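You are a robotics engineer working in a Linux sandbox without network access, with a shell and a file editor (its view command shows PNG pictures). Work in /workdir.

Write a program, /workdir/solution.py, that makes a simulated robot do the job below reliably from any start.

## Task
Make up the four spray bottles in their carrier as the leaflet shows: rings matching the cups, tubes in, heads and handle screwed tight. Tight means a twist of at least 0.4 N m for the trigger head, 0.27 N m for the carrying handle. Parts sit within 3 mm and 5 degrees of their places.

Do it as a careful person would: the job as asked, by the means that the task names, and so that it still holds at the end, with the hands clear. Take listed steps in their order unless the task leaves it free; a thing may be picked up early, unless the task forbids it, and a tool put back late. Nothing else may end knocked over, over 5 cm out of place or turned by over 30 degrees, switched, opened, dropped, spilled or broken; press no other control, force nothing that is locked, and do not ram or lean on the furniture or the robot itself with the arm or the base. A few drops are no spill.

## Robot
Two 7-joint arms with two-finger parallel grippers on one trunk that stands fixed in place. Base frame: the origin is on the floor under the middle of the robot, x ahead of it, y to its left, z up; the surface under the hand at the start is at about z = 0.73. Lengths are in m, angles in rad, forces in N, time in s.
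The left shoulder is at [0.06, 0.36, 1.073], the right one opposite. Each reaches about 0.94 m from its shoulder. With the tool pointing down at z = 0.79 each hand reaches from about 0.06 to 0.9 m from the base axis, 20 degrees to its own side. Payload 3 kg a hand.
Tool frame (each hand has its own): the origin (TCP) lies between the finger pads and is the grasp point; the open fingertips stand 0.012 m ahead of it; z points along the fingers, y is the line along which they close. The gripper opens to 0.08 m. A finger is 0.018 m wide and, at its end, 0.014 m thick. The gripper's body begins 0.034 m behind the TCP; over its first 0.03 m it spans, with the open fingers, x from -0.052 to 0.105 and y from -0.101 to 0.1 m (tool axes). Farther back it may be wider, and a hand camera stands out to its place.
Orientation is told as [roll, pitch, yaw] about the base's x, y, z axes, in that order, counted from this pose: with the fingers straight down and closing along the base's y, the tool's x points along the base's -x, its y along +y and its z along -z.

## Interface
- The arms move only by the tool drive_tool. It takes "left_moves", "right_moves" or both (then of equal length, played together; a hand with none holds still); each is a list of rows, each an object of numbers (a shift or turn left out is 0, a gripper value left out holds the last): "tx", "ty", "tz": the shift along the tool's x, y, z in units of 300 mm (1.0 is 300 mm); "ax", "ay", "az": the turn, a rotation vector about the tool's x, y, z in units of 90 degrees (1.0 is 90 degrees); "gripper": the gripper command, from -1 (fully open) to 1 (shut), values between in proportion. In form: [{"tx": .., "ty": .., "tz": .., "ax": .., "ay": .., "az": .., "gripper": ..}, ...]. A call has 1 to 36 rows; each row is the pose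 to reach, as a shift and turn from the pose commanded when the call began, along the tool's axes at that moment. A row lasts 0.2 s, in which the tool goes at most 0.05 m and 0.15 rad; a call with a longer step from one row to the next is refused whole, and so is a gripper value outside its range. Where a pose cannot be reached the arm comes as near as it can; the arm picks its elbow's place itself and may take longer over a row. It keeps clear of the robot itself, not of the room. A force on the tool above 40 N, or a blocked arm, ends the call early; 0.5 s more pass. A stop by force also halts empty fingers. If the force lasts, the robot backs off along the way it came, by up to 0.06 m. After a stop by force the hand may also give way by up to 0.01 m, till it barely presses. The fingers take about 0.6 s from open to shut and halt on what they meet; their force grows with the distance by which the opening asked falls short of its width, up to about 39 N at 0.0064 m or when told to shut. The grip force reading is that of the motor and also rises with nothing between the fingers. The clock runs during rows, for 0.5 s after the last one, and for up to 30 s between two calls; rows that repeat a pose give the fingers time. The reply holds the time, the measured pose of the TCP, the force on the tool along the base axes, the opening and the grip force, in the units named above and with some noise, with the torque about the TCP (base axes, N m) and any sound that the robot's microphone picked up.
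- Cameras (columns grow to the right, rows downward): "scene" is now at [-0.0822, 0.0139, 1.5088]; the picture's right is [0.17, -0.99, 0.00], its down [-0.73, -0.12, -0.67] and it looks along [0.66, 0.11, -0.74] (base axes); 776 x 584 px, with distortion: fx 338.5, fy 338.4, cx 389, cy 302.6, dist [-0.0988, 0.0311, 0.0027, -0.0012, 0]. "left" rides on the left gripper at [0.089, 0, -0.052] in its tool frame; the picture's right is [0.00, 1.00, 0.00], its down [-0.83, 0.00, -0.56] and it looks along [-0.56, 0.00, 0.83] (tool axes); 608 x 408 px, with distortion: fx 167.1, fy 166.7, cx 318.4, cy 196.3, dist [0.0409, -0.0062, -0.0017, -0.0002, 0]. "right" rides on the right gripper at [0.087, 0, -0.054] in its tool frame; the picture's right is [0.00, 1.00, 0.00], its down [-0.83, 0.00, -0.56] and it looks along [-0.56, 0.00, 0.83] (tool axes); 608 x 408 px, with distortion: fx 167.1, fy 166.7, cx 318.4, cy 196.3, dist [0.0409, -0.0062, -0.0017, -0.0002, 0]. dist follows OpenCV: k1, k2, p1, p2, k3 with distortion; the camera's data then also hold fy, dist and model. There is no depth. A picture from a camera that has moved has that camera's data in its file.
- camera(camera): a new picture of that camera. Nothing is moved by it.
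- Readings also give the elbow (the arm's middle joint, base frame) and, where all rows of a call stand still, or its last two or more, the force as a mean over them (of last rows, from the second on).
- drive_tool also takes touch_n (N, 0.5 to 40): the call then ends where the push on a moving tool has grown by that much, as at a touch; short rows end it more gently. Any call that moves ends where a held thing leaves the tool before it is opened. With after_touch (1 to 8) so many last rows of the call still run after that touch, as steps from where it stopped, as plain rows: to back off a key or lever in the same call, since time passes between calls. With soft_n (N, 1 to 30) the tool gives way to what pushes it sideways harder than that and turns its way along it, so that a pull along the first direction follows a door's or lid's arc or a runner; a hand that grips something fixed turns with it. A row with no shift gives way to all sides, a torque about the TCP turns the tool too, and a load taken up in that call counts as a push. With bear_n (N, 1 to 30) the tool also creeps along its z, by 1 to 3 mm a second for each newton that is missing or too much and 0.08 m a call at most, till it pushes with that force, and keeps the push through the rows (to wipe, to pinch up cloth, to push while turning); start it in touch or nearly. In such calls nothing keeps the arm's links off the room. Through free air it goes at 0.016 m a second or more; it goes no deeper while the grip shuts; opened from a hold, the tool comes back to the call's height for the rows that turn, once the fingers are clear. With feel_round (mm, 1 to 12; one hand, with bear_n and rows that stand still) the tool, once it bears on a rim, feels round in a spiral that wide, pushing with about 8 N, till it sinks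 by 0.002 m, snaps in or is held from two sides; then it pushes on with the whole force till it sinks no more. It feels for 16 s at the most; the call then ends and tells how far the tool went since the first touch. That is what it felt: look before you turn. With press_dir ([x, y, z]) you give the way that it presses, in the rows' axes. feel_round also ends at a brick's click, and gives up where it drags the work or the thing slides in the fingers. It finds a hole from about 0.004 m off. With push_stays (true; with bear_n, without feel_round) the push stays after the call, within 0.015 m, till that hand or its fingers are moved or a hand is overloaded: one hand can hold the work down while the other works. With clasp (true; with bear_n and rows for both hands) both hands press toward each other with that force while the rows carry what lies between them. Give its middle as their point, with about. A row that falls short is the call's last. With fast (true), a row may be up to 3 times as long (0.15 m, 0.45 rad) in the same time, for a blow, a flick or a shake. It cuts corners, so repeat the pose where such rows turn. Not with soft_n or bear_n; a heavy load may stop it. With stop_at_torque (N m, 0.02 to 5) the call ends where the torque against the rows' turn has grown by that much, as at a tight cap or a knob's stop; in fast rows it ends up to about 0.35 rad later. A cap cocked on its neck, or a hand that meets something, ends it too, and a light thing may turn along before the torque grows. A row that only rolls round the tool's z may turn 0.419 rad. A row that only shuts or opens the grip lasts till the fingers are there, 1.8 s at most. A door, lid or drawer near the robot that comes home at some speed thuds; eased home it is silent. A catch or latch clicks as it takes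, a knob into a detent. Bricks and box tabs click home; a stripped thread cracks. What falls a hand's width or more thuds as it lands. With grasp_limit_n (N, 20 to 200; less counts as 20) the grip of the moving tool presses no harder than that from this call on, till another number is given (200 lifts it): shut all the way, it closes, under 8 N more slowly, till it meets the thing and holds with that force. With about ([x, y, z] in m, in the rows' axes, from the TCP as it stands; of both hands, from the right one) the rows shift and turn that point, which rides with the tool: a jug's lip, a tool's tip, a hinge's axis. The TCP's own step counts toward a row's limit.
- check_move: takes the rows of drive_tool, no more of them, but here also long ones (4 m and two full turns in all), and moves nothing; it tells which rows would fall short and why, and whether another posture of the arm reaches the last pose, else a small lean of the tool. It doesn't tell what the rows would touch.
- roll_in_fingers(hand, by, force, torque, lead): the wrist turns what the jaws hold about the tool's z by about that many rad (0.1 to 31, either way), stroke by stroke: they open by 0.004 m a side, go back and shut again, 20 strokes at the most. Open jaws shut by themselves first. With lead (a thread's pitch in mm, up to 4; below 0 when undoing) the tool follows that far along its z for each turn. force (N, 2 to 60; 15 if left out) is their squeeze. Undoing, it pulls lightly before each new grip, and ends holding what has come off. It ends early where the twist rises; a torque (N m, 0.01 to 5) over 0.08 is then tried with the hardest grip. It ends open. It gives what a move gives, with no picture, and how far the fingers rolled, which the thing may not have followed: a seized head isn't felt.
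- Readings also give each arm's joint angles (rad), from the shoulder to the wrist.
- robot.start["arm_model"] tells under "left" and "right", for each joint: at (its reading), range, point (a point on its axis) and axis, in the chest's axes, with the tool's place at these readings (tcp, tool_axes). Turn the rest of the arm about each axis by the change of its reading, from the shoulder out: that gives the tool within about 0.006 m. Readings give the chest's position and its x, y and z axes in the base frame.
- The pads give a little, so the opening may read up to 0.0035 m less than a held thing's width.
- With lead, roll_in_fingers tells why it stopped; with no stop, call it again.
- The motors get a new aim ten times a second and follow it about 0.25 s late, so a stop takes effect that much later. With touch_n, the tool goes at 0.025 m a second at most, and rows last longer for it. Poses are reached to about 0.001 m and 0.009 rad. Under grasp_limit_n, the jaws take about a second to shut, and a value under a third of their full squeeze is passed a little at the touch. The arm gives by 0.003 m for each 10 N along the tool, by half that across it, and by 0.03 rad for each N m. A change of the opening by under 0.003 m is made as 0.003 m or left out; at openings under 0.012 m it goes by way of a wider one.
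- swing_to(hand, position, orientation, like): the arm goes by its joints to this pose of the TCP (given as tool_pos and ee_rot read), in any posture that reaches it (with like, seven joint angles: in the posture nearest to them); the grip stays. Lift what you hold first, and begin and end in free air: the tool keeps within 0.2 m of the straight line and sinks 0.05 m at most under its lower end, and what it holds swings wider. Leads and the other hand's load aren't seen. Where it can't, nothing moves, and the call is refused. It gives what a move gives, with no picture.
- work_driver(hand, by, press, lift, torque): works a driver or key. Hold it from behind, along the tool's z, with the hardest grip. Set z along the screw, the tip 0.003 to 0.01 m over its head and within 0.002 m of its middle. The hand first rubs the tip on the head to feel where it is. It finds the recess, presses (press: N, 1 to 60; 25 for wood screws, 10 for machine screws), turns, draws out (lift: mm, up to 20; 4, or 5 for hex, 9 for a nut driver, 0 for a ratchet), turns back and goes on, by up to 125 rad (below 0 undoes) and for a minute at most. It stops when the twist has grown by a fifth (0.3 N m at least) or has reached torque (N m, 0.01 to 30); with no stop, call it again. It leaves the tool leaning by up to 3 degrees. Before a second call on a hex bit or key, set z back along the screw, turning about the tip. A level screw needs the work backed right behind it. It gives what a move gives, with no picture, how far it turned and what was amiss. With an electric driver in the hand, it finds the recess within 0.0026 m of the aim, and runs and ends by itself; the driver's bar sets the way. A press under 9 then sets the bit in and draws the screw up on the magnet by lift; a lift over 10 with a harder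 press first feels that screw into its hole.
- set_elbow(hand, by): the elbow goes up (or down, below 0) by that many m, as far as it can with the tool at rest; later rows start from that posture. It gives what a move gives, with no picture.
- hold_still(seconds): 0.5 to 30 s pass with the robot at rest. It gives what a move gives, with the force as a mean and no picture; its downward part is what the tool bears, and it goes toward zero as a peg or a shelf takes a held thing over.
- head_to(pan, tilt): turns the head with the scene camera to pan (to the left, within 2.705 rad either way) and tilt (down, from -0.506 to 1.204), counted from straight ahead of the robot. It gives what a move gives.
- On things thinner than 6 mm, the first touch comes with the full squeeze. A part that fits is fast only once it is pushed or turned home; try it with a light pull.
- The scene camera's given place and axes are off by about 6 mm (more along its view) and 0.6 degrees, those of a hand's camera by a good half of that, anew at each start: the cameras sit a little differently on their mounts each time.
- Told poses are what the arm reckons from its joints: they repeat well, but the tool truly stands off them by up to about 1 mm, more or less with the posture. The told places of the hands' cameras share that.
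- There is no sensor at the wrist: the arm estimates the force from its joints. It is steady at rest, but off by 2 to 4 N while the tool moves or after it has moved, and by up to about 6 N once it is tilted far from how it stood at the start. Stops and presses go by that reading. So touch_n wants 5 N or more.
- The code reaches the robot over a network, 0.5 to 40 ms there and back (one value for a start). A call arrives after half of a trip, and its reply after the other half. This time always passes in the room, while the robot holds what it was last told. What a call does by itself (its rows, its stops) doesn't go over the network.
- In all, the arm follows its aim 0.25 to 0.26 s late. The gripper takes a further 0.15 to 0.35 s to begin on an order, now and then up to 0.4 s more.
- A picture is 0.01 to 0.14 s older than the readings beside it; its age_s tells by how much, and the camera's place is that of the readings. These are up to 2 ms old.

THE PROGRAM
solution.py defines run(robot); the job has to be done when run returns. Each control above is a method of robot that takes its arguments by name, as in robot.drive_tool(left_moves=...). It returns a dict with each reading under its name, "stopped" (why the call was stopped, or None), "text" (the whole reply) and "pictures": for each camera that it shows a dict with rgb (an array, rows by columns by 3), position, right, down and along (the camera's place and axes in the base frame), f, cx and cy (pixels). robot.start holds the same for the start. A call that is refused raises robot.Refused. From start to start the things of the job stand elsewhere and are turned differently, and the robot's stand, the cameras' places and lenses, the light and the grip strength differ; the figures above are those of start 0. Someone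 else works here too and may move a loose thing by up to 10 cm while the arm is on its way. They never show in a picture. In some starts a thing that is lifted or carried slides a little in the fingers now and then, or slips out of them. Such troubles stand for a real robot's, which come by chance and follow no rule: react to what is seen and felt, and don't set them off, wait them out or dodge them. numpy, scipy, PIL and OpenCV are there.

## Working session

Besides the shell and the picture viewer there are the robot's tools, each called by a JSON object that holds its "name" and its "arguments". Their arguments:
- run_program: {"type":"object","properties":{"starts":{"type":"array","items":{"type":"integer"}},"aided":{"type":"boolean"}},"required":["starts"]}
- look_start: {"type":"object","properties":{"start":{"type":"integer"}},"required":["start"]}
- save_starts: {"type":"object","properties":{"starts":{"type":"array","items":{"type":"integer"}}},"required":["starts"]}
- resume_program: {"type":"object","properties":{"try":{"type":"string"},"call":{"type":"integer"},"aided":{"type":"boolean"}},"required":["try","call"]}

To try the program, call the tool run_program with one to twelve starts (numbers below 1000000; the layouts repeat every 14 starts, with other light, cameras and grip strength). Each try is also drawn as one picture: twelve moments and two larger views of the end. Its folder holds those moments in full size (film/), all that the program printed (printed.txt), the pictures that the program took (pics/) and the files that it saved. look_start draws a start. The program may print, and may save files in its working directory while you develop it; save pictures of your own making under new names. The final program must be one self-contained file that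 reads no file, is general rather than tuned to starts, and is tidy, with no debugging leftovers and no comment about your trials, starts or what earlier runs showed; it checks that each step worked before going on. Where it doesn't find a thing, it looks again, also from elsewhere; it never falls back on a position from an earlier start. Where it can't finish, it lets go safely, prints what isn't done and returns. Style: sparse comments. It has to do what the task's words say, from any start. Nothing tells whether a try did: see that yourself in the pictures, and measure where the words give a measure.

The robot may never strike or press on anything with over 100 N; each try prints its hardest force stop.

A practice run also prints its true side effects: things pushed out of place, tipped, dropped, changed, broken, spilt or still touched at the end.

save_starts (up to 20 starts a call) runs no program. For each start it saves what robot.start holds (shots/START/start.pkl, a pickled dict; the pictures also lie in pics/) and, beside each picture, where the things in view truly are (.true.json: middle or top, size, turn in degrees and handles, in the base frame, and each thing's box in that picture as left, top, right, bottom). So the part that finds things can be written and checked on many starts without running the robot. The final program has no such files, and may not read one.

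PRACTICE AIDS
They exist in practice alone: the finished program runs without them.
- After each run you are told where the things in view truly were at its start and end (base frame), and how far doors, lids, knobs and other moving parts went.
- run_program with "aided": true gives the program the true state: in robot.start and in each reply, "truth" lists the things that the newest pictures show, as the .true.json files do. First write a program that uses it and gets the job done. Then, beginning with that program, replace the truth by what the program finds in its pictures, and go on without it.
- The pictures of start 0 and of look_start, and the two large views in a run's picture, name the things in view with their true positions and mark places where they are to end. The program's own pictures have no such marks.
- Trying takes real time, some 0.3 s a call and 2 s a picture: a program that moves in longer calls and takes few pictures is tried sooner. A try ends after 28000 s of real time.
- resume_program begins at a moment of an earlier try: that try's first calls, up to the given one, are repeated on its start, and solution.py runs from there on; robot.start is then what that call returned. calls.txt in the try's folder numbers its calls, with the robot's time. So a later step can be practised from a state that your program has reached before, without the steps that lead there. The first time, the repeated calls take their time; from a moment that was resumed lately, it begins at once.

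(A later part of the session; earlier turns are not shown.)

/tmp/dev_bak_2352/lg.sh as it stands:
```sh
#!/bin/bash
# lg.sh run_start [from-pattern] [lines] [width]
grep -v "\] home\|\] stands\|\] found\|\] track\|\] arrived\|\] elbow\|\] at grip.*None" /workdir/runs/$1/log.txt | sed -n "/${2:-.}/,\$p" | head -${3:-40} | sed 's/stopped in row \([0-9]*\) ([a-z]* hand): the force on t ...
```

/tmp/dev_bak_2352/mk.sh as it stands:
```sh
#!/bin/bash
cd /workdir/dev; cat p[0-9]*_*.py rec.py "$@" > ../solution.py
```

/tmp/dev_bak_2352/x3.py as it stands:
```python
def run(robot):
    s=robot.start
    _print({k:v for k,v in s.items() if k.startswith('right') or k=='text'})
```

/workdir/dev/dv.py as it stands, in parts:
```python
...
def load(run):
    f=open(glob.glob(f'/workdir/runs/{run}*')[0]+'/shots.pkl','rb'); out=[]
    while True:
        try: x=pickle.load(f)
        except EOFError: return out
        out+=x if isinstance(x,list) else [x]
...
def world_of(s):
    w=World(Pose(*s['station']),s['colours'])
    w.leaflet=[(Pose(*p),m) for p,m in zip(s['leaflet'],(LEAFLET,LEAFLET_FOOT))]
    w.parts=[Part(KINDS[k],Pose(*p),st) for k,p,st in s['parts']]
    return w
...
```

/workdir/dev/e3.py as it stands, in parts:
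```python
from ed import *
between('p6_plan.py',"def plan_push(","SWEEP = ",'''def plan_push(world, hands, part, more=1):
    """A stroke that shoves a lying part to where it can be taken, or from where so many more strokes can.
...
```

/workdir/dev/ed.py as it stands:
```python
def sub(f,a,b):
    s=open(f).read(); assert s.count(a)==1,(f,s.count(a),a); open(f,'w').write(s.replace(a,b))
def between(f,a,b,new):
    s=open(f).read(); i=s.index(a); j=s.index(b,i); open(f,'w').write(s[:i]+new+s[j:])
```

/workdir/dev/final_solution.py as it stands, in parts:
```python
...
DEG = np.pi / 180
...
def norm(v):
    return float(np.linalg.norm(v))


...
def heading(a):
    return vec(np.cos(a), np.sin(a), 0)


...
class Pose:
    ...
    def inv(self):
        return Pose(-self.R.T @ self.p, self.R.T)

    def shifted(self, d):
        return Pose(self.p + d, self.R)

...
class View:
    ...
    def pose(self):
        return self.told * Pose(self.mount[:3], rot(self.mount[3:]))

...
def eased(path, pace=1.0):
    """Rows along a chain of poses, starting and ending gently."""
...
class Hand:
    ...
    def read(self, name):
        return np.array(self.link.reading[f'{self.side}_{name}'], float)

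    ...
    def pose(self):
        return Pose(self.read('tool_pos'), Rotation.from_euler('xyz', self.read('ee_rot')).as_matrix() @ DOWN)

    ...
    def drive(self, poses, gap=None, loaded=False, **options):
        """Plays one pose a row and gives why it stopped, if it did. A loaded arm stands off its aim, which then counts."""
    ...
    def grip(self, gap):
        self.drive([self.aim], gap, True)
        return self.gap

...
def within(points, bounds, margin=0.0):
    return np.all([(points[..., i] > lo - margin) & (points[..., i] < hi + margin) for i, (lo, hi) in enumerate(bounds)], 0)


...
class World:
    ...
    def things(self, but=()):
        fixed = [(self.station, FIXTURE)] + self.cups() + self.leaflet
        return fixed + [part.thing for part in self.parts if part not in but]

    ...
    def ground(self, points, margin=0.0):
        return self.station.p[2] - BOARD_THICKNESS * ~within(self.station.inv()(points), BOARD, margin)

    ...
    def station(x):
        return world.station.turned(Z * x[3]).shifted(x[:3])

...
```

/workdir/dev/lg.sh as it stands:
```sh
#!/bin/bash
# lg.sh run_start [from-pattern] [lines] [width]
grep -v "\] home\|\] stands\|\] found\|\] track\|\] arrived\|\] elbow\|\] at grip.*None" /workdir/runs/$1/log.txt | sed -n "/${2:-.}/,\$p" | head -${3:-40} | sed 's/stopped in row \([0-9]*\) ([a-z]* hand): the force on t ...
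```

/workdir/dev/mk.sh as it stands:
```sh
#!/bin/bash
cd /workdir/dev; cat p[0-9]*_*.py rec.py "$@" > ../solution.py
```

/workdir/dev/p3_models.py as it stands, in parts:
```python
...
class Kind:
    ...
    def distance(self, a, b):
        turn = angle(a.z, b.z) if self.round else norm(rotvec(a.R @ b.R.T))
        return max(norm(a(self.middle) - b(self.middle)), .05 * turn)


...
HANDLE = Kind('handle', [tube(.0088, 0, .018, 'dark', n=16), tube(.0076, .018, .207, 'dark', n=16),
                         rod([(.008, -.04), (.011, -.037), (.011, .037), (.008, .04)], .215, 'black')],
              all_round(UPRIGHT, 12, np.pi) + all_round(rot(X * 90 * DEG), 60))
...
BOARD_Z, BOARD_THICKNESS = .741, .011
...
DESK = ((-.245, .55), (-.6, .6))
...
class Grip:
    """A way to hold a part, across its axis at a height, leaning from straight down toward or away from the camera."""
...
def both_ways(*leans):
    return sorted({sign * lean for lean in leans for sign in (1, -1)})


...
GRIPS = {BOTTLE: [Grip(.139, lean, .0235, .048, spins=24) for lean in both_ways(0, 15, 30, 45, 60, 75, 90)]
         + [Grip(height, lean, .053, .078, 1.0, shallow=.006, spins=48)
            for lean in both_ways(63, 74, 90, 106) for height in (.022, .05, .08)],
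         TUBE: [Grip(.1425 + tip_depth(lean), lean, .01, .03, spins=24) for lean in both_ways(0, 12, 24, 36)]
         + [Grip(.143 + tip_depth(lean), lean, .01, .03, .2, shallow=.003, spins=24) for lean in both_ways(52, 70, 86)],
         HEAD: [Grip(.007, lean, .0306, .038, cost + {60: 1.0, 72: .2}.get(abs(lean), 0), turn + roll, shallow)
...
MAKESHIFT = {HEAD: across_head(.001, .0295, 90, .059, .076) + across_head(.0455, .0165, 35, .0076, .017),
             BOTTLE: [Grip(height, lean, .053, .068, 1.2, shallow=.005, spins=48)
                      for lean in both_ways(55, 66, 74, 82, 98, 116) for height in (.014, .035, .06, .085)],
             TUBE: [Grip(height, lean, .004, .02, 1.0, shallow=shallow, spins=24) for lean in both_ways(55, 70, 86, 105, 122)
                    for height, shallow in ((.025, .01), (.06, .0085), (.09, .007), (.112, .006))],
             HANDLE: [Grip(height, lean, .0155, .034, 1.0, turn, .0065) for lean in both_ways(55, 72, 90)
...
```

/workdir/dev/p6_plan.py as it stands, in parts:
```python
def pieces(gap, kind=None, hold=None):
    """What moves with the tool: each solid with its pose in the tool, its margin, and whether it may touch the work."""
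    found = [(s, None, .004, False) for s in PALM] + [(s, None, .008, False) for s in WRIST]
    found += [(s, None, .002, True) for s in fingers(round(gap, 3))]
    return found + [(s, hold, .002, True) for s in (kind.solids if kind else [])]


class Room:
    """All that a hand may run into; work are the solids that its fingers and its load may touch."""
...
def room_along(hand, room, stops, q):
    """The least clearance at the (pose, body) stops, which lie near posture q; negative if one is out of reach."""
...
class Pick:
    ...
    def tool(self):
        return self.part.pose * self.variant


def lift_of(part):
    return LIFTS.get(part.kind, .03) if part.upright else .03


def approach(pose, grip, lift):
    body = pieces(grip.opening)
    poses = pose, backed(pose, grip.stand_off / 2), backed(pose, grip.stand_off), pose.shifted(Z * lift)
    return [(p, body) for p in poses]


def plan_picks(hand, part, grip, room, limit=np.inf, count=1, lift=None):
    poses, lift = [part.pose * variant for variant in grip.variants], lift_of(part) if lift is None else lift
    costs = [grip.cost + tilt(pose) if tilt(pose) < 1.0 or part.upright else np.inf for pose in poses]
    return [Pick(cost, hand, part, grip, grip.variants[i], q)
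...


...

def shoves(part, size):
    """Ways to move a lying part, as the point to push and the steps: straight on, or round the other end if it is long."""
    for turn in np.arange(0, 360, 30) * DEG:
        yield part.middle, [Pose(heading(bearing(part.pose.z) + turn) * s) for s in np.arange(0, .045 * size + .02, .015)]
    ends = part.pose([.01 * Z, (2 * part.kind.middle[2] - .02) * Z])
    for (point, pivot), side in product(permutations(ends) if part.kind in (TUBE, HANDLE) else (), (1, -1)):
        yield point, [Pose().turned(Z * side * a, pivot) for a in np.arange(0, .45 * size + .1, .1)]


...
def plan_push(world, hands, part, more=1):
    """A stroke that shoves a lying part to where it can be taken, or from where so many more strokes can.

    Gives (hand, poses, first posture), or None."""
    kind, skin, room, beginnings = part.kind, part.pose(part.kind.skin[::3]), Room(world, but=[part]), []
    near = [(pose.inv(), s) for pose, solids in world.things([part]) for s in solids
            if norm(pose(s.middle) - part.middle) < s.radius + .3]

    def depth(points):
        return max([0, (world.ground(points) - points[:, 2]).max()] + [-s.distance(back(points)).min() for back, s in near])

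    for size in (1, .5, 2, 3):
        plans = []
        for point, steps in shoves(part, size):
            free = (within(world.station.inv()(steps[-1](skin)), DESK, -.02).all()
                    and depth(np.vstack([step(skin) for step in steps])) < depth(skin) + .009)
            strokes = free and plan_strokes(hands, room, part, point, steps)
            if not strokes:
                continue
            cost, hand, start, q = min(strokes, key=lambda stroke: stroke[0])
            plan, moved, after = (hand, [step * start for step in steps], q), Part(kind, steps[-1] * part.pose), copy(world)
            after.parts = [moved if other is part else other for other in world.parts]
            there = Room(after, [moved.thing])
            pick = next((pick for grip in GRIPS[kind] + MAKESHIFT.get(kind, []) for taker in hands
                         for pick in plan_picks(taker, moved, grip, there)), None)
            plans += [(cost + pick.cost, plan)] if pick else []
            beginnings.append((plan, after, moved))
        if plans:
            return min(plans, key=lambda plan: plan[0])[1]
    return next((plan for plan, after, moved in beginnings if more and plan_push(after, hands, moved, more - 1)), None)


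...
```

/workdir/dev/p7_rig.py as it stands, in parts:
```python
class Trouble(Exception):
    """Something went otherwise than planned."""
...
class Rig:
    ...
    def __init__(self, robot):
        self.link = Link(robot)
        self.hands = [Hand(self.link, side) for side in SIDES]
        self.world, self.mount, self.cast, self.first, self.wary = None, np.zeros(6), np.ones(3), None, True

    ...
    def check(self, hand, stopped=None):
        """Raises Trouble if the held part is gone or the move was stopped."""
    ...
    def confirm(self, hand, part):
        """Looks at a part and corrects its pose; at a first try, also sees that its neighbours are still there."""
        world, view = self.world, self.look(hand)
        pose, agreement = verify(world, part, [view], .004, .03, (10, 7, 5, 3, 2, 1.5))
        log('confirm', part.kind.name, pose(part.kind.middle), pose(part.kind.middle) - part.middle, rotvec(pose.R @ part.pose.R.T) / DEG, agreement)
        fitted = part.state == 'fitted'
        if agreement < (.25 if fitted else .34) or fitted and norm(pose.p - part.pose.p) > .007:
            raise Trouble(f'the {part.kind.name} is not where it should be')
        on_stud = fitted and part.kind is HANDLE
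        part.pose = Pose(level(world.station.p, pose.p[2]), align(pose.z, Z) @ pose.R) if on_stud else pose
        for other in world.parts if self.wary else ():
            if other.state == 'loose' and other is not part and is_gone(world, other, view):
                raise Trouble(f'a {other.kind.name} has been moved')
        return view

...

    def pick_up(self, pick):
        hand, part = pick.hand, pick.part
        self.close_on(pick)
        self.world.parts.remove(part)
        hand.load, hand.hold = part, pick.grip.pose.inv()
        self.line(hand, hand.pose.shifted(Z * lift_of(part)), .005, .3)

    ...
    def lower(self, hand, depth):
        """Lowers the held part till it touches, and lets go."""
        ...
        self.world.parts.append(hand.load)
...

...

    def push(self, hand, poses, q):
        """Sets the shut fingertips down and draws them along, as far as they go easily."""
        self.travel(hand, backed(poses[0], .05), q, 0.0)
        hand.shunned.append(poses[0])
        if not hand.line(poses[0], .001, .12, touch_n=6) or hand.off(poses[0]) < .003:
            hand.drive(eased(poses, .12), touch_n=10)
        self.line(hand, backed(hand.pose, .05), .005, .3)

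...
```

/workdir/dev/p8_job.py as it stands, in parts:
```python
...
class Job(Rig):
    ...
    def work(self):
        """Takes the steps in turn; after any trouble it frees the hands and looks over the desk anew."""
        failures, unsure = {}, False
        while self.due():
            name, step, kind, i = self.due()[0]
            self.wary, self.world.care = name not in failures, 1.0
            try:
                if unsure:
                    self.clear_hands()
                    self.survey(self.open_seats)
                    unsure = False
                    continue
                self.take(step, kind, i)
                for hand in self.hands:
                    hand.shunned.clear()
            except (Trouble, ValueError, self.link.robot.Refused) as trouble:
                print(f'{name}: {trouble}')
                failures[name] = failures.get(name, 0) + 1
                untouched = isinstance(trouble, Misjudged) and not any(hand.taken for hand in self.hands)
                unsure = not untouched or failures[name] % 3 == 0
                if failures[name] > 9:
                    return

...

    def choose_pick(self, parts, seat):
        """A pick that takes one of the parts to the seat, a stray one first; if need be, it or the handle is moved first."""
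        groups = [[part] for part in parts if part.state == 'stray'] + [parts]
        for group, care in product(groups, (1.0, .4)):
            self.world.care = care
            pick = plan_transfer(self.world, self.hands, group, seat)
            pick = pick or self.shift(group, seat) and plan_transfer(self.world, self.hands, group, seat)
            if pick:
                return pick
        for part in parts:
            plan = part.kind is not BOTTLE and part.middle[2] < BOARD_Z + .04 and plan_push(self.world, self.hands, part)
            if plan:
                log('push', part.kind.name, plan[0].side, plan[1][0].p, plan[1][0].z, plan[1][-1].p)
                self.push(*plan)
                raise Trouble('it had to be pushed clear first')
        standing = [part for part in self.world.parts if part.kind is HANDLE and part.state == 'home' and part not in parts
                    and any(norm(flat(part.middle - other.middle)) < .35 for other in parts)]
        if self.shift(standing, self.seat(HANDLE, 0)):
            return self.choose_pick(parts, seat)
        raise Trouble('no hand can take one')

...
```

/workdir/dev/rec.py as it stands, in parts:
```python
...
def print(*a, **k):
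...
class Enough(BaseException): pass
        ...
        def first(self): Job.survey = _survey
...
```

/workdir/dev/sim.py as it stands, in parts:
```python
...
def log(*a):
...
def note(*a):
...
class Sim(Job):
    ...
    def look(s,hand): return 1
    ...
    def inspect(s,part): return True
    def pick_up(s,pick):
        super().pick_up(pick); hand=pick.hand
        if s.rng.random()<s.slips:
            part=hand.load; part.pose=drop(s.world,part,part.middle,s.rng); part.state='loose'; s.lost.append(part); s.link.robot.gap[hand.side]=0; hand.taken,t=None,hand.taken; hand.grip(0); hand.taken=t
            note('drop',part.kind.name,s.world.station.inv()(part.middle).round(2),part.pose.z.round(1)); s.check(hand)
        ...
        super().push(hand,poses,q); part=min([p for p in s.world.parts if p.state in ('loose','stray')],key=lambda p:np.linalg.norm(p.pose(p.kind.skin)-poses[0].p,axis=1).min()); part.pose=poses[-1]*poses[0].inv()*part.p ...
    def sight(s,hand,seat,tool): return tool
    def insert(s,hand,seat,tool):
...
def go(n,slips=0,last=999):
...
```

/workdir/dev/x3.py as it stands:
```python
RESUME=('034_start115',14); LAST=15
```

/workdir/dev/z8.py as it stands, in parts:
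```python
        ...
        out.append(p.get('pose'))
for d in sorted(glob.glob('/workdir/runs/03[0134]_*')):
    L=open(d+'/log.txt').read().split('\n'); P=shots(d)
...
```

View /workdir/dev/a.png

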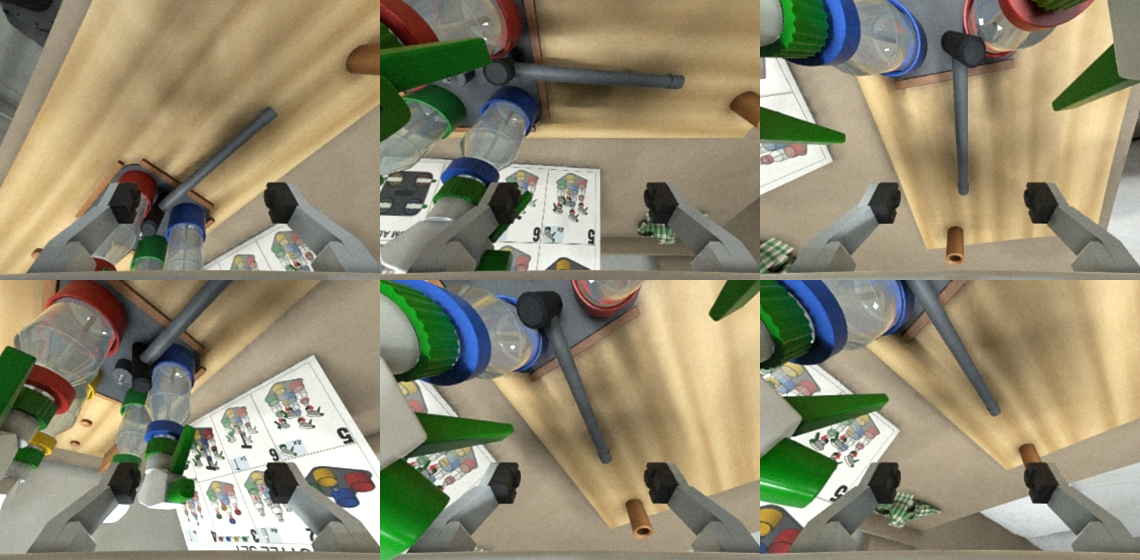

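```bash
cd /workdir/dev; cat > e4.py <<'EOF'
from ed import *
f='p6_plan.py'
sub(f,'''def shoves(part, size):''','''def intrusion(world, part):
    """A function that tells how deep points of a part would lie in the ground or in the things about it."""
    near = [(pose.inv(), s) for pose, solids in world.things([part]) for s in solids
            if norm(pose(s.middle) - part.middle) < s.radius + .4]
    return lambda points: max([0, (world.ground(points) - points[:, 2]).max()]
                              + [-s.distance(back(points)).min() for back, s in near])


DRAG_LIFT = .016


def plan_drag(world, hands, part):
    """A pick on a hemmed-in part and the level shift that draws it into the open, or None."""
    skin, depth = part.pose(part.kind.skin[::3]), intrusion(world, part)
    here, room = Room(world, [part.thing]), Room(world, but=[part])
    standing = cKDTree(room.points[room.points[:, 2] > BOARD_Z + .002, :2])

    def gain(shift):
        points = skin + shift
        ease = min(standing.query(points[:, :2])[0].min(), .08) - .3 * max(0, points[:, 0].mean() - .72)
        return ease - .05 * norm(shift) - (not within(world.station.inv()(points), DESK, -.03).all())

    picks = sorted((pick for hand in hands for grip in GRIPS[part.kind] + MAKESHIFT.get(part.kind, []) + ASKEW[part.kind]
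                    for pick in plan_picks(hand, part, grip, here, lift=DRAG_LIFT)), key=lambda pick: pick.cost)[:12]
    shifts = [heading(turn * DEG) * length for turn in range(0, 360, 10) for length in (.05, .09, .13, .18)]
    for shift in takewhile(lambda shift: picks and gain(shift) > gain(0 * X) + .015, sorted(shifts, key=gain, reverse=True)):
        way = np.linspace(0 * X, shift, int(norm(shift) / .012) + 2) + Z * DRAG_LIFT
        if depth(np.vstack([skin + step for step in way])) > depth(skin) + .002:
            continue
        for pick in picks:
            stops = [(pick.tool.shifted(step), pieces(pick.grip.opening)) for step in way[::2]]
            if room_along(pick.hand, room, stops + approach(pick.tool.shifted(way[-1]), pick.grip, 0), pick.q) >= 0:
                return pick, shift


def shoves(part, size):''')
between(f,"    near = [(pose.inv(), s) for pose, solids in world.things([part]) for s in solids\n            if norm(pose(s.middle) - part.middle) < s.radius + .3]","    for size in (1, .5, 2, 3):","    depth = intrusion(world, part)\n")
sub(f,"GRIPS[part.kind] + MAKESHIFT.get(part.kind, []) + ASKEW[part.kind]","any_grips(part.kind)")
sub(f,"for grip in GRIPS[kind] + MAKESHIFT.get(kind, []) for taker in hands","for grip in any_grips(kind) for taker in hands")
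s=open('p3_models.py').read()
s+='''ASKEW = [Grip(height, lean, .0155, .034, 1.0, turn, .0065) for lean in both_ways(60, 80, 100)
         for turn in (0, 30, 60, 120, 150, 180, 210, 240, 300, 330) for height in (.015, .04, .07, .11)]


def any_grips(kind):
    """All the ways to get hold of a part, also of a handle that lies propped on the end of its bar."""
    return GRIPS[kind] + MAKESHIFT.get(kind, []) + (ASKEW if kind is HANDLE else [])
'''
open('p3_models.py','w').write(s)
f='p7_rig.py'
sub(f,'''    def pick_up(self, pick):''','''    def pick_up(self, pick, lift=None):''')
sub(f,'''hand.pose.shifted(Z * lift_of(part)), .005, .3)''','''hand.pose.shifted(Z * (lift or lift_of(part))), .005, .3)''')
sub(f,'''    def push(self, hand, poses, q):''','''    def drag(self, pick, shift):
        """Draws a part along just off the ground, as far as it goes easily, and lets go."""
        hand = pick.hand
        self.pick_up(pick, DRAG_LIFT)
        hand.drive(eased([hand.pose, hand.pose.shifted(shift)], .12), touch_n=12)
        self.check(hand)
        self.lower(hand, DRAG_LIFT + BOARD_THICKNESS)

    def push(self, hand, poses, q):''')
sub(f,"self.first, self.wary = None, np.zeros(6), np.ones(3), None, True","self.first, self.failures = None, np.zeros(6), np.ones(3), None, 0")
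sub(f,"for other in world.parts if self.wary else ():","for other in () if self.failures else world.parts:")
f='p8_job.py'
sub(f,"self.wary, self.world.care = name not in failures, 1.0","self.failures, self.world.care = failures.get(name, 0), 1.0")
sub(f,"failures[name] = failures.get(name, 0) + 1","failures[name] = self.failures + 1")
sub(f,'''    def choose_pick(self, parts, seat):
        """A pick that takes one of the parts to the seat, a stray one first; if need be, it or the handle is moved first."""
        groups = [[part] for part in parts if part.state == 'stray'] + [parts]
''','''    def draw_clear(self, parts):
        """Draws one of the parts into the open if that can be done, and then calls for a new look."""
        for part in parts:
            plan = part.state != 'home' and plan_drag(self.world, self.hands, part)
            if plan:
                log('drag', part.kind.name, plan[0].hand.side, plan[0].tool.p, plan[0].tool.z, plan[1])
                self.drag(*plan)
                raise Trouble('it had to be drawn clear first')

    def choose_pick(self, parts, seat):
        """A pick that takes one of the parts to the seat, a stray one first; if need be, it or the handle is moved first."""
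        strays = [part for part in parts if part.state == 'stray']
        if self.failures > 3:
            self.draw_clear(strays)
        groups = [[part] for part in strays] + [parts]
''')
sub(f,'''                return pick
        for part in parts:
            plan = part.kind''','''                return pick
        self.draw_clear(parts)
        for part in parts:
            plan = part.kind''')
EOF
python3 e4.py; sed -n 68,82p dv.py | cut -c1-260; sed -n 30,50p z7.py | cut -c1-250; cat > z10.py <<'EOF'
from sim import *
import warnings; warnings.simplefilter('ignore')
f=open('/workdir/runs/036_start129/states.pkl','rb'); ST={}
while True:
    try: n,s,m=pickle.load(f); ST[n]=s
    except EOFError: break
for n in (29,30,36):
    job=Sim(3); w=job.world=world_of(ST[n]); part=[p for p in w.parts if p.kind is HANDLE][0]
    builtins.print(n,part.middle,part.pose.z,part.pose.R[:,0])
    for care in (1,.4):
        w.care=care; t=time.time(); plan=plan_drag(w,job.hands,part)
        builtins.print(care,plan and (plan[0].hand.side,plan[0].tool.p,plan[0].tool.z,plan[0].grip.lean,plan[1]),time.time()-t)
EOF
python3 z10.py
```

```text
def log(*a): pass
KINDS={k.name:k for k,_ in SET}
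def world_of(s):
    w=World(Pose(*s['station']),s['colours'])
    w.leaflet=[(Pose(*p),m) for p,m in zip(s['leaflet'],(LEAFLET,LEAFLET_FOOT))]
    w.parts=[Part(KINDS[k],Pose(*p),st) for k,p,st in s['parts']]
    return w
def view_of(p,w=None,s=None):
    s=s or p['state']; w=w or world_of(s)
    if p['cam']=='scene': return w.prepare(View(p,s['scene'][0],cast=s['scene'][1]))
    h=s['hands'][p['cam']=='right']
    shade=[block((-.03,.024),(-.11,.11),(-.13,-.032))]+fingers(round(p['gap'],3),.001)
    return w.prepare(View(p,h[0],[(Pose(*p['pose']),shade)],h[1]))
def held(p):
    h=p['state']['hands'][p['cam']=='right']; return KINDS[h[2]],Pose(*h[3])
        job,kind,i,part,n=case(seed,which); where=job.world.station.inv()(part.middle).round(2)[:2],part.pose.z.round(1)[:2]; t0=job.link.robot.t
        try:
            for k in range(4):
                try: job.fit(kind,i); break
                except Trouble as e:
                    if 'no hand' in str(e) or k==3: raise
                    job.clear_hands(); shifts+=1
            for h in job.hands: job.park(h)
            ok+=1
        except Trouble as e: builtins.print('  ',which,seed,'L',n,'cup',i,*where,str(e)[:60],flush=True)
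    builtins.print(which,ok,'of',len(seeds),'pushes',shifts,'%.0fs'%(time.time()-t),flush=True)
29 [0.7393 0.1114 0.7723] [-0.1381 -0.9741  0.1793] [0.0243 0.1776 0.9838]
1 ('left', array([0.7452, 0.1533, 0.771 ]), array([ 0.    , -0.0058, -1.    ]), -80, array([-0.0313,  0.1773,  0.    ])) 1.4423482418060303
0.4 ('left', array([0.7452, 0.1533, 0.771 ]), array([ 0.    , -0.0058, -1.    ]), -80, array([-0.0313,  0.1773,  0.    ])) 1.3271484375
30 [0.7672 0.1053 0.7692] [-0.167  -0.969   0.1821] [-0.1643 -0.1548 -0.9742]
1 ('left', array([0.7802, 0.1759, 0.7623]), array([-0.1328,  0.0158, -0.991 ]), -80, array([-0.09  ,  0.1559,  0.    ])) 1.1141602993011475
0.4 ('left', array([0.7802, 0.1759, 0.7623]), array([-0.1328,  0.0158, -0.991 ]), -80, array([-0.09  ,  0.1559,  0.    ])) 1.136225700378418
36 [0.7646 0.0844 0.7695] [-0.1587 -0.9711  0.1781] [-0.2357 -0.1379 -0.962 ]
1 ('left', array([0.7695, 0.1265, 0.768 ]), array([ 0.2986, -0.0448, -0.9533]), -80, array([-0.0616,  0.1691,  0.    ])) 1.1537072658538818
0.4 ('left', array([0.7695, 0.1265, 0.768 ]), array([ 0.2986, -0.0448, -0.9533]), -80, array([-0.0616,  0.1691,  0.    ])) 1.1885182857513428
```

```bash
cd /workdir/dev; ./lg.sh 036_start114 "fit bottle 2" 48 170 | grep -v "\] route"; grep -n -B14 -A3 "finds no way" ../runs/036_start117/log.txt | cut -c1-170; grep -c "\] insert" ../runs/036_*/log.txt; python3 z8.py >/dev/null 2>&1; sed -i "s/03\[0134\]_/036_/" z8.py; python3 z8.py | sed 's/.*marks//' | tr '\n' ' ' | sed 's/(array([^)]*), [0-9.]*)//g'
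```

```text
p23 t146] === step 3 fit bottle 2 cpu 17 wall 208
p23 t146] shift bottle [.3992 .3797 .7678]
p24 t158] confirm bottle [.8329 .4265 .7563] [ .0032 -.0005 -.0009] [-.2831 3.5343 -.0653] .8137
p24 t158] room -1.0
p24 t158] !! fit: bottle at the red cup: the bottle lies otherwise than it seemed
p24 t158] === step 4 fit bottle 2 cpu 22 wall 224
p24 t158] shift bottle [.3864 .3196 .7678]
p25 t177] confirm bottle [.8304 .4271 .7555] [-.0026 .0005 -.0008] [-.1665 -2.2727 -.0664] .5932
p25 t177] room -.0014
p25 t177] !! fit: bottle at the red cup: the bottle lies otherwise than it seemed
p25 t177] === step 5 fit bottle 2 cpu 29 wall 248
p25 t177] shift bottle [.3992 .3797 .7678]
p26 t198] confirm bottle [.8343 .4268 .7551] [ .0039 -.0002 -.0004] [-.3651 2.5378 .0112] .8482
p26 t198] room -1.0
p26 t198] !! fit: bottle at the red cup: the bottle lies otherwise than it seemed
p33 t219] === step 6 fit bottle 2 cpu 44 wall 313
p33 t219] shift bottle [.3864 .351 .7678]
p34 t239] confirm bottle [.8298 .4264 .7576] [-.0005 -.0004 .0004] [-.0496 -.6914 -.9634] .6006
p34 t239] room .0016
p34 t244] gap .0509 .053
p35 t252] hold bottle [-.0018 -.0005 .0005] [-3.2135 -.4721 1.1726] .6543
p35 t259] pick bottle left [.4603 .3353 .7678] -75 .0235 .3268 1.0
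p36 t268] confirm bottle [.4597 .3385 .768 ] [-.0006 .0032 .0002] [-.4139 -1.9927 .2957] .6422
p36 t268] room .0115
p36 t273] gap .0224 .0235
p37 t283] hold bottle [ .0018 .0003 -.0051] [-2.3376 2.2759 -.6306] .7308
p37 t283] marks [-. .0001 -. ] .1852
p37 t290] insert -.0018 [ .0006 .0002 -.0018] [-1.5 .8 4. ] touch 20
p38 t293] confirm bottle [.5384 .1055 .8221] [-.0002 -.0032 -.0004] [-.005 .0843 -.4531] .378
263-[351 p56 t575] twist -21.979 0.63 {'left': -0.63, 'right': 0.63}
264-[353 p56 t576] twist -24.979 0.95 {'left': -0.88, 'right': 1.02}
265-[355 p56 t578] twist -27.979 1.115 {'left': -1.18, 'right': 1.05}
266-[357 p56 t582] route 28 []
267-[359 p56 t585] arrived [ 0.517 -0.321 -0.433  1.974 -0.134  1.461  0.117] [-0.0005 -0.2832  0.      1.9696 -0.      1.4554  0.    ]
268-[361 p56 t588] route None None
269-[361 p56 t588] route None None
270-[361 p56 t588] route None None
271-[361 p56 t588] route None None
272-[361 p56 t588] route None None
273-[361 p56 t588] route None None
274-[361 p56 t588] route None None
275-[361 p56 t588] route None None
276-[361 p56 t588] route None None
277:[361 p56 t588] !! tighten: trigger head at the blue cup: the left hand finds no way
278-[361 p56 t588] route None None
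279-[361 p56 t588] route None None
280-[361 p56 t588] route None None
../runs/036_start113/log.txt:17
../runs/036_start114/log.txt:17
../runs/036_start116/log.txt:23
../runs/036_start117/log.txt:18
../runs/036_start129/log.txt:24
../runs/036_start139/log.txt:19
  [1]   [1]   [0]   [0]   [1]   [2]   [0]   [0]   [7, 1]   [2]   [1]   [7, 7, 7, 7, 7, 1]   [1]   [2]   [2]   [2]   [8, 8, 13, 13, 8, 1]   [1]   [0]   [7, 7, 6, 0]   [2]   [1]   [2]   [6, 0] 
```

```bash
cd /workdir/dev; sed -n '236,250p;277,345p' ../runs/036_start117/log.txt | grep -v "route None\|\] stands\|\] found\|twist" | cut -c1-175
```

```text
[312 p54 t516] route 27 []
[314 p54 t524] arrived [ 0.302  0.728  0.164  1.204 -0.113  1.22  -0.318] [ 0.413   0.7202 -0.      1.2053 -0.0001  1.216  -0.3711]
[315 p55 t524] confirm trigger head [0.7556 0.0495 0.9152] [0.0003 0.     0.0003] [ 0.123  -0.027  -0.7548] 0.6725
[315 p55 t524] room 0.0091 [ 0.302  0.728  0.164  1.204 -0.113  1.22  -0.318] [ 0.413   0.7732 -0.0001  1.2705  0.      1.0979 -0.3711]
[318 p55 t529] at grip trigger head [-0.0002 -0.0005 -0.0003] None
[319 p55 t530] gap 0.0175 0.0177
[322 p55 t536] route 28 [16, 23]
[328 p55 t547] arrived [ 0.077  1.042  0.11   1.255  1.176  1.29  -2.246] [ 0.1477  1.0425 -0.      1.2455  1.2592  1.3411 -2.2571]
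[331 p55 t551] at grip bottle [0.0001 0.0004 0.0006] None
[361 p56 t588] !! tighten: trigger head at the blue cup: the left hand finds no way
[361 p56 t588] route 58 []
[363 p56 t607] arrived [ 0.531 -0.138 -0.243  2.297  0.016  1.143  0.293] [ 0.2804 -0.1319 -0.      2.292   0.0527  1.1497  0.2544]
[364 p57 t607] route 13 []
[366 p57 t609] arrived [ 0.407  0.456 -0.361  1.538  0.171  1.365  0.003] [0.1105 0.4235 0.     1.5498 0.0196 1.3418 0.104 ]
[367 p58 t609] route 14 []
[369 p58 t611] arrived [ 0.18   0.332 -0.468  1.733  0.108  1.279 -0.316] [-0.2313  0.3025 -0.      1.7313 -0.0417  1.278  -0.2162]
[370 p59 t611] route 16 []
[372 p59 t614] arrived [ 0.38  -0.304 -0.321  1.976 -0.098  1.454  0.089] [ 0.0003 -0.2824 -0.      1.9689  0.      1.455  -0.    ]
[372 p59 t614] route 22 []
[374 p59 t616] arrived [ 0.716  0.127 -0.094  1.981  0.119  1.176  0.572] [0.623  0.125  0.     1.9838 0.1099 1.1773 0.574 ]
[375 p60 t616] route 16 []
[377 p60 t619] arrived [ 0.545 -0.187 -0.396  2.339 -0.038  1.147  0.182] [ 0.1396 -0.1738 -0.      2.3367  0.0265  1.1518  0.1272]
[378 p61 t619] route 11 []
[380 p61 t621] arrived [ 0.459  0.356 -0.375  1.682  0.147  1.309  0.044] [0.1331 0.3309 0.     1.689  0.024  1.295  0.1251]
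[381 p62 t621] route 15 []
[383 p62 t623] arrived [ 0.417 -0.304 -0.354  1.967 -0.106  1.461  0.086] [-0.0005 -0.2832  0.      1.9696 -0.      1.4554  0.    ]
[384 p63 t623] === step 15 tighten trigger head 0 cpu 68 wall 1136
[384 p63 t623] tighten left -68 80.0354 -120.0 -24
[384 p63 t623] turn grip left 0 -80.0 230.0
[384 p63 t623] route 24 []
[386 p63 t646] arrived [ 0.438  0.716 -0.038  1.21   0.028  1.218 -2.07 ] [ 0.4127  0.7168 -0.      1.2061 -0.0001  1.2186 -2.0574]
[387 p64 t646] confirm trigger head [0.7324 0.0519 0.9163] [ 0.0004  0.0007 -0.0005] [ 0.055   0.0395 -0.8019] 0.8202
[387 p64 t646] room 0.0093 [ 0.438  0.716 -0.038  1.21   0.028  1.218 -2.07 ] [ 0.4128  0.7691 -0.0001  1.2725  0.      1.1    -2.0575]
[389 p64 t650] at grip trigger head [-0.0005  0.0001 -0.0001] None
[390 p64 t651] gap 0.0175 0.0177
[393 p64 t656] route 27 [22]
[397 p64 t664] arrived [ 0.086  1.038  0.096  1.258  1.185  1.293 -2.246] [ 0.1472  1.0413 -0.      1.2476  1.2591  1.3412 -2.2581]
[399 p64 t667] at grip bottle [-0.0001 -0.0008 -0.0001] None
[400 p64 t669] gap 0.0527 0.053
[400 p64 t669] route 28 []
[402 p64 t672] arrived [ 0.572  0.649 -0.084  1.447  0.4    0.716 -0.789] [ 0.5093  0.6433 -0.      1.4585  0.3277  0.7012 -0.7512]
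[403 p65 t672] confirm trigger head [0.736  0.047  0.9171] [-0.0009 -0.0011  0.    ] [-0.1498 -0.3668  0.4111] 0.6663
[403 p65 t672] room 0.0057 [ 0.572  0.649 -0.084  1.447  0.4    0.716 -0.789] [ 0.5275  0.7859  0.0006  1.3609  0.3372  0.6539 -0.7525]
[406 p65 t676] at grip trigger head [-0.0003  0.0001 -0.0002] None
[407 p65 t677] gap 0.0175 0.0177
[416 p65 t688] route 28 []
[418 p65 t692] arrived [ 0.45  -0.309 -0.379  1.967 -0.115  1.463  0.103] [-0.0005 -0.2832  0.      1.9696 -0.      1.4554  0.    ]
```

```bash
cd /workdir/dev; echo "RESUME=('036_start129',29)" > x3.py; ./mk.sh x3.py; timeout 500 python3 z7.py g "range(10)" 2>&1 | tail
```

```text
  File "/workdir/dev/p8_job.py", line 112, in choose_pick
    self.draw_clear(parts)
    ~~~~~~~~~~~~~~~^^^^^^^
  File "/workdir/dev/p8_job.py", line 97, in draw_clear
    self.drag(*plan)
    ~~~~~~~~~^^^^^^^
  File "/workdir/dev/p7_rig.py", line 420, in drag
    self.pick_up(pick, DRAG_LIFT)
    ~~~~~~~~~~~~^^^^^^^^^^^^^^^^^
TypeError: Sim.pick_up() takes 2 positional arguments but 3 were given
```

```bash
cd /workdir/dev; sed -i 's/def pick_up(s,pick):/def pick_up(s,pick,lift=None):/; s/super().pick_up(pick); hand/super().pick_up(pick,lift); hand/' sim.py; python3 - <<'EOF'
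s=open('sim.py').read()
s=s.replace("    def sight(s,","    def drag(s,pick,shift):\n        was=pick.part.pose; note('drag',shift.round(2)); super().drag(pick,shift); pick.part.pose=was.shifted(shift)\n    def sight(s,",1)
open('sim.py','w').write(s)
EOF
(timeout 280 python3 z7.py g "range(12)" > o1.txt 2>&1 &  timeout 280 python3 z7.py h "range(12)" > o2.txt 2>&1; wait); tail o1.txt o2.txt
```

```text
==> o1.txt <==
g 12 of 12 pushes 2 63s

==> o2.txt <==
h 12 of 12 pushes 1 40s
```

{"name": "resume_program", "arguments": {"try": "036_start129", "call": 809}}

```text
start 129: the program ran to its end; ended at 1858 s after 224 calls; force stops 0; side effects: none; picture: runs/037_start129/film.png
truly, at the start (base frame, m): clear bottle middle [0.523, 0.058, 0.816], turned -59.0 degrees; red neck ring middle [0.737, 0.156, 0.747], turned -134.0 degrees; dip tube middle [0.831, -0.243, 0.818], turned -90.0 degrees; clear bottle middle [0.763, 0.281, 0.816], turned 81.0 degrees; blue neck ring middle [0.512, 0.237, 0.744], turned 27.0 degrees; dip tube middle [0.83, -0.297, 0.818], turned -90.0 degrees; clear bottle middle [0.824, 0.1, 0.816], turned -123.0 degrees; yellow neck ring middle [0.666, 0.357, 0.747], turned -58.0 degrees; dip tube middle [0.83, -0.352, 0.818], turned -90.0 degrees; clear bottle middle [0.906, 0.245, 0.805], turned 5.0 degrees; green neck ring middle [0.663, 0.282, 0.747], turned 43.0 degrees; dip tube middle [0.83, -0.408, 0.818], turned -90.0 degrees; trigger head middle [0.552, -0.095, 0.754], turned -93.0 degrees; trigger head middle [0.662, -0.45, 0.754], turned -117.0 degrees; trigger head middle [0.538, -0.425, 0.754], turned 0.0 degrees; trigger head middle [0.753, -0.333, 0.754], turned 34.0 degrees
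truly, at the end (base frame, m): clear bottle middle [0.793, -0.099, 0.822], turned -150.0 degrees; red neck ring middle [0.688, 0.009, 0.874], turned 23.0 degrees; dip tube middle [0.795, 0.006, 0.836], turned -176.0 degrees; clear bottle middle [0.687, -0.098, 0.822], turned -37.0 degrees; blue neck ring middle [0.794, 0.006, 0.874], turned 132.0 degrees; dip tube middle [0.794, -0.098, 0.836], turned -171.0 degrees; clear bottle middle [0.794, 0.007, 0.822], turned 167.0 degrees; yellow neck ring middle [0.687, -0.098, 0.874], turned -118.0 degrees; dip tube middle [0.688, 0.009, 0.836], turned 167.0 degrees; clear bottle middle [0.688, 0.009, 0.822], turned 128.0 degrees; green neck ring middle [0.792, -0.099, 0.874], turned -120.0 degrees; dip tube middle [0.687, -0.098, 0.836], turned -73.0 degrees; trigger head middle [0.795, 0.023, 0.915], turned -93.0 degrees; trigger head middle [0.687, 0.025, 0.915], turned -89.0 degrees; trigger head middle [0.793, -0.114, 0.915], turned 91.0 degrees; trigger head middle [0.687, -0.114, 0.915], turned 89.0 degrees
fit: handle: it had to be drawn clear first
done
```

```bash
cd /workdir/dev; ./lg.sh 037_start129 "fit handle" 40 170 | grep -v "\] route\|\] handle" | head -30; tail -4 ../runs/037_start129/log.txt | cut -c1-150; python3 final.py; awk 'length>125' final_solution.py | head; wc -l final_solution.py; grep -n "log(" final_solution.py | head -3; python3 -m pyflakes final_solution.py 2>&1 | head
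```

```text
p15 t1443] === step 29 fit handle 0 cpu 3 wall 3484
p15 t1443] drag handle left [.7452 .1533 .771 ] [ . -.0058 -1. ] [-.0313 .1773 . ]
p16 t1450] confirm handle [.7388 .1118 .7737] [-.0005 .0004 .0014] [-.241 .0421 -.1622] .6542
p16 t1450] room .0188
p16 t1454] gap .0149 .0155
p16 t1469] !! fit: handle: it had to be drawn clear first
p23 t1489] === step 30 fit handle 0 cpu 30 wall 3588
p23 t1489] pick handle left [.6977 .3034 .7504] -72 .0155 1.0889 1.0
p24 t1518] confirm handle [.697 .3032 .7533] [-.0007 -.0003 .0029] [ 1.3585 -.9875 -.0982] .9646
p24 t1518] room .002
p24 t1523] gap .0149 .0155
p25 t1534] hold handle [ .0015 .0001 -.0004] [-.1505 -.3581 -.0222] .9933
p25 t1534] marks [. . .] .0
p25 t1540] insert .0077 [.0006 . .0077] [.6 .9 1. ] touch 9
p25 t1541] deepest [. .0007 . ]
p26 t1544] hold handle [-. . -.] [-.0473 -.4521 -.0141] 1.0
p26 t1544] marks [. . .] .0
p26 t1550] insert .0076 [ .0004 -.0005 .0076] [ .5 1.5 -.6] touch 8
p26 t1554] insert .0076 [ .0006 -.0006 .0076] [ .9 1. -.4] touch 8
p26 t1559] insert .0077 [ .0005 -.0004 .0077] [ .5 1.2 -.3] touch 8
p26 t1565] insert .0076 [ .0008 -.0005 .0076] [-.4 2.3 -.3] touch 8
p26 t1570] insert .0077 [ . -.0003 .0077] [ .3 2.6 -.5] touch 8
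p26 t1576] insert .0077 [ .0003 -.0011 .0077] [-.3 2.2 .1] touch 8
p26 t1581] insert .0077 [ .0007 -.0005 .0077] [.3 2. 1.2] touch 8
p26 t1582] deepest [. .0007 . ]
p27 t1584] hold handle [ .0009 .0002 -.0025] [-.0945 .5439 .0019] .9934
p27 t1584] marks [. . .] .0
p27 t1590] insert .0078 [ .0005 -.0003 .0078] [ .7 .5 -.1] touch 8
p27 t1595] insert .0078 [-.0001 .0003 .0078] [-.3 1.4 -.7] touch 8
[1031 p36 t1855] route 24 []
[1033 p36 t1858] arrived [ 0.459 -0.314 -0.387  1.972 -0.115  1.463  0.103] [-0.0004 -0.2832  0.      1.9701 -0.0001  1.4546 -0.0002]
[1033 p36 t1858] !! done
[1033 p36 t1858] end cpu 41 wall 4344
unused global run
2424 lines False
2424 final_solution.py
249:            r, g, b = np.moveaxis(np.log(cv2.GaussianBlur(self.rgb, (0, 0), 0.6) + 4), -1, 0)
286:        new, old = (np.log(cv2.GaussianBlur(rgb, (0, 0), 0.7) + 12) for rgb in (self.rgb, warped))
846:        c = np.log(sample(view.rgb, view.project(points[view.shows(points)])).clip(1, 255))
python3.13: No module named pyflakes
```

View /workdir/runs/037_start129/film.png

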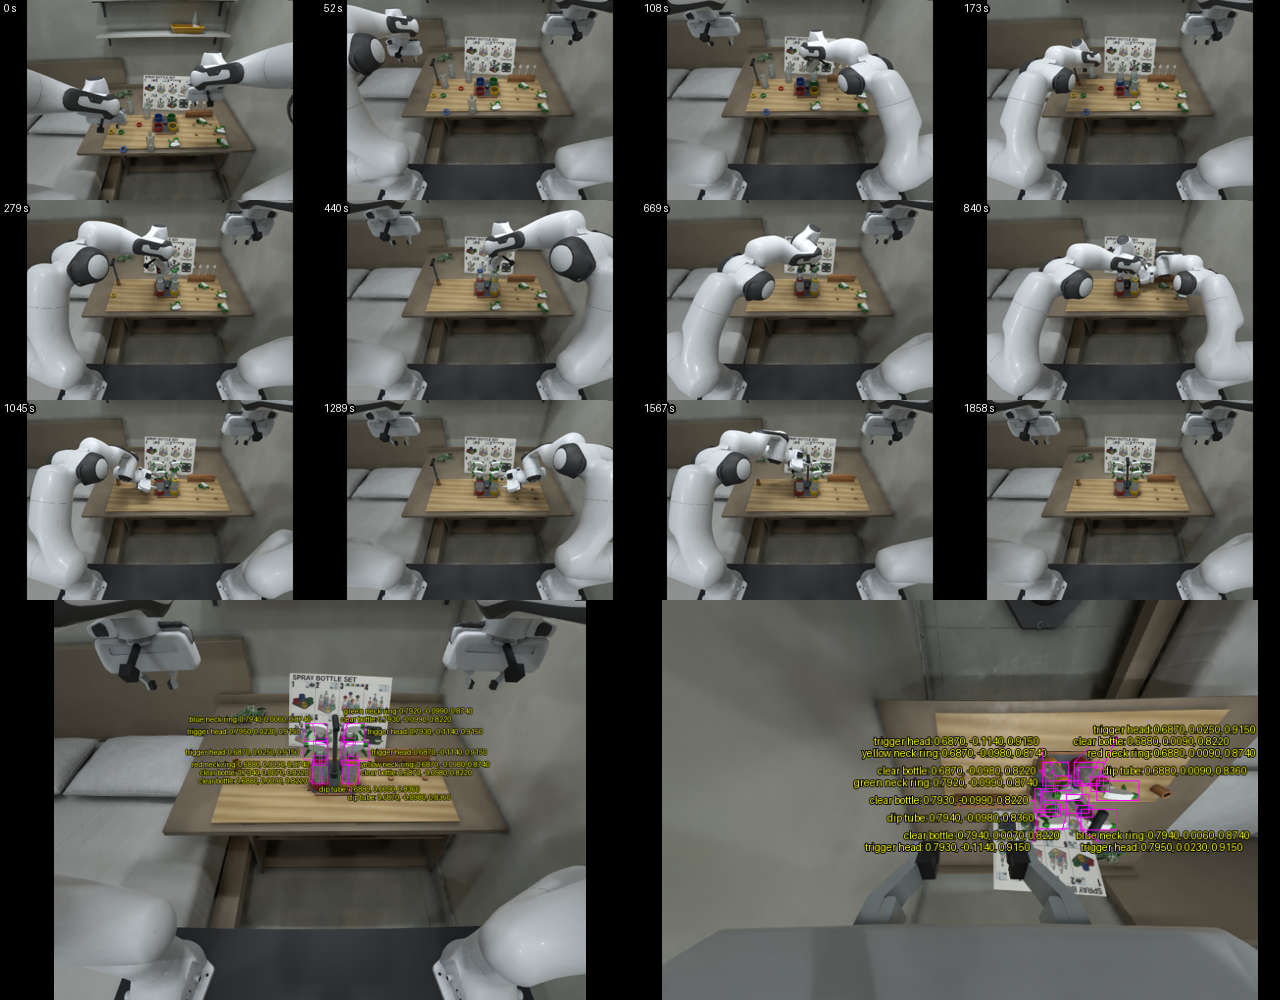

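```bash
cd /workdir/dev; ./lg.sh 037_start129 "p27 t1584" 60 130 | grep -v "\] route" | head -26; grep "\] handle" ../runs/037_start129/log.txt | tail -3 | cut -c1-150
```

```text
p27 t1584] hold handle [ .0009 .0002 -.0025] [-.0945 .5439 .0019] .9934
p27 t1584] marks [. . .] .0
p27 t1590] insert .0078 [ .0005 -.0003 .0078] [ .7 .5 -.1] touch 8
p27 t1595] insert .0078 [-.0001 .0003 .0078] [-.3 1.4 -.7] touch 8
p27 t1599] insert -.0007 [-.0009 .001 -.0007] [-2.6 4.5 -.2] touch 12
p28 t1602] confirm handle [ .7407 -.0425 .8891] [-.0003 -.001 .0001] [-.0534 -.1676 .9632] .9157
p28 t1602] === step 31 screw_handle handle 0 cpu 32 wall 3783
p28 t1602] turn grip right 0 -270.0 40.0
p29 t1614] confirm handle [ .7412 -.045 .8889] [ .0012 -.0006 -.0002] [-.0346 .0475 .1088] .744
p29 t1614] room .018
p29 t1618] gap .021 .021
p29 t1640] handle -270.0 [ .7402 -.046 .9893] [ .7 -1.1 4.4] -.05 -.04 .0209 None
p29 t1643] turn grip right 0 -180.0 130.0
p30 t1650] confirm handle [ .74 -.0451 .8881] [ . -.0007 -.0002] [-.0456 -.0037 -.2101] .8022
p30 t1650] room .018
p30 t1655] gap .0208 .021
p30 t1669] handle -180.0 [ .7399 -.045 .9877] [2.1 .9 4.1] -.04 .08 .0208 None
p30 t1673] turn grip right 0 -180.0 130.0
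p31 t1679] confirm handle [ .7396 -.044 .8869] [-.0004 .0004 .0001] [ .0724 -.0127 .022 ] .8168
p31 t1679] room .018
p31 t1684] gap .0208 .021
p31 t1700] handle -180.0 [ .7404 -.0455 .9871] [-.9 1.1 4.9] -.05 -.02 .0208 None
p31 t1704] turn grip right 0 -180.0 130.0
p32 t1710] confirm handle [ .7399 -.044 .8864] [-.0002 .0005 .0003] [ .0626 -.0055 -.17 ] .7858
p32 t1710] room .018
p32 t1715] gap .0209 .021
[1025 p36 t1848] handle -94.5273 [ 0.7405 -0.0447  0.9846] [2.9 1.8 2.3] 0.02 0.61 0.0209 None
[1027 p36 t1850] handle -97.9182 [ 0.7402 -0.0446  0.9843] [-1.7  0.5  1.2] 0.02 0.37 0.0226 stop
[1029 p36 t1852] handle -99.9182 [ 0.7402 -0.0446  0.9842] [-1.6  1.1  3.5] 0.02 0.99 0.0228 None
```

```bash
cd /workdir/dev; cp final_solution.py ../solution.py; cd ..; head -32 solution.py; grep -n "#" solution.py | cut -c1-140; grep -n "open(\|pickle\|truth\|wary\|print(" solution.py | cut -c1-140; python3 -c "
import solution; print('ok')"; rm -rf __pycache__; sed -n '/^def intrusion/,/^def shoves/p' solution.py | head -12; sed -n '/^def plan_push/,/for size/p' solution.py
```

```text
"""Makes up four spray bottles in their carrier: bottles, neck rings, dip tubes, trigger heads, handle.

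The parts are found by fitting their outlines to the cameras' pictures, and every move is planned round what was
found. Each step is checked by sight or touch; after any trouble the desk is looked over anew.
"""
from copy import copy
from functools import cached_property, lru_cache
from itertools import permutations, product, takewhile

import cv2
import numpy as np
from scipy.spatial import ConvexHull, cKDTree
from scipy.spatial.transform import Rotation

DEG = np.pi / 180
X, Y, Z = np.eye(3)
DOWN = np.diag([-1.0, 1.0, -1.0])


def vec(*a):
    return np.array(a, float)


def norm(v):
    return float(np.linalg.norm(v))


def unit(v):
    v = np.asarray(v, float)
    return v / (np.linalg.norm(v, axis=-1, keepdims=True) + 1e-12)


436:# The gripper, in its tool frame.
502:# The work place, with the origin on the board under the carrier's middle.
2208:                print(f'{name}: {trouble}')
2377:                print('aiming a nozzle:', trouble)
2416:        print(f'stopping: {trouble!r}')
2424:    print('not done: ' + '; '.join(left) if left else 'done')
ok
def intrusion(world, part):
    """A function that tells how deep points of a part would lie in the ground or in the things about it."""
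    near = [(pose.inv(), s) for pose, solids in world.things([part]) for s in solids
            if norm(pose(s.middle) - part.middle) < s.radius + .4]
    return lambda points: max([0, (world.ground(points) - points[:, 2]).max()]
                              + [-s.distance(back(points)).min() for back, s in near])


DRAG_LIFT = .016


def plan_drag(world, hands, part):
def plan_push(world, hands, part, more=1):
    """A stroke that shoves a lying part to where it can be taken, or from where so many more strokes can.

    Gives (hand, poses, first posture), or None."""
    kind, skin, room, beginnings = part.kind, part.pose(part.kind.skin[::3]), Room(world, but=[part]), []
    depth = intrusion(world, part)
    for size in (1, .5, 2, 3):
```

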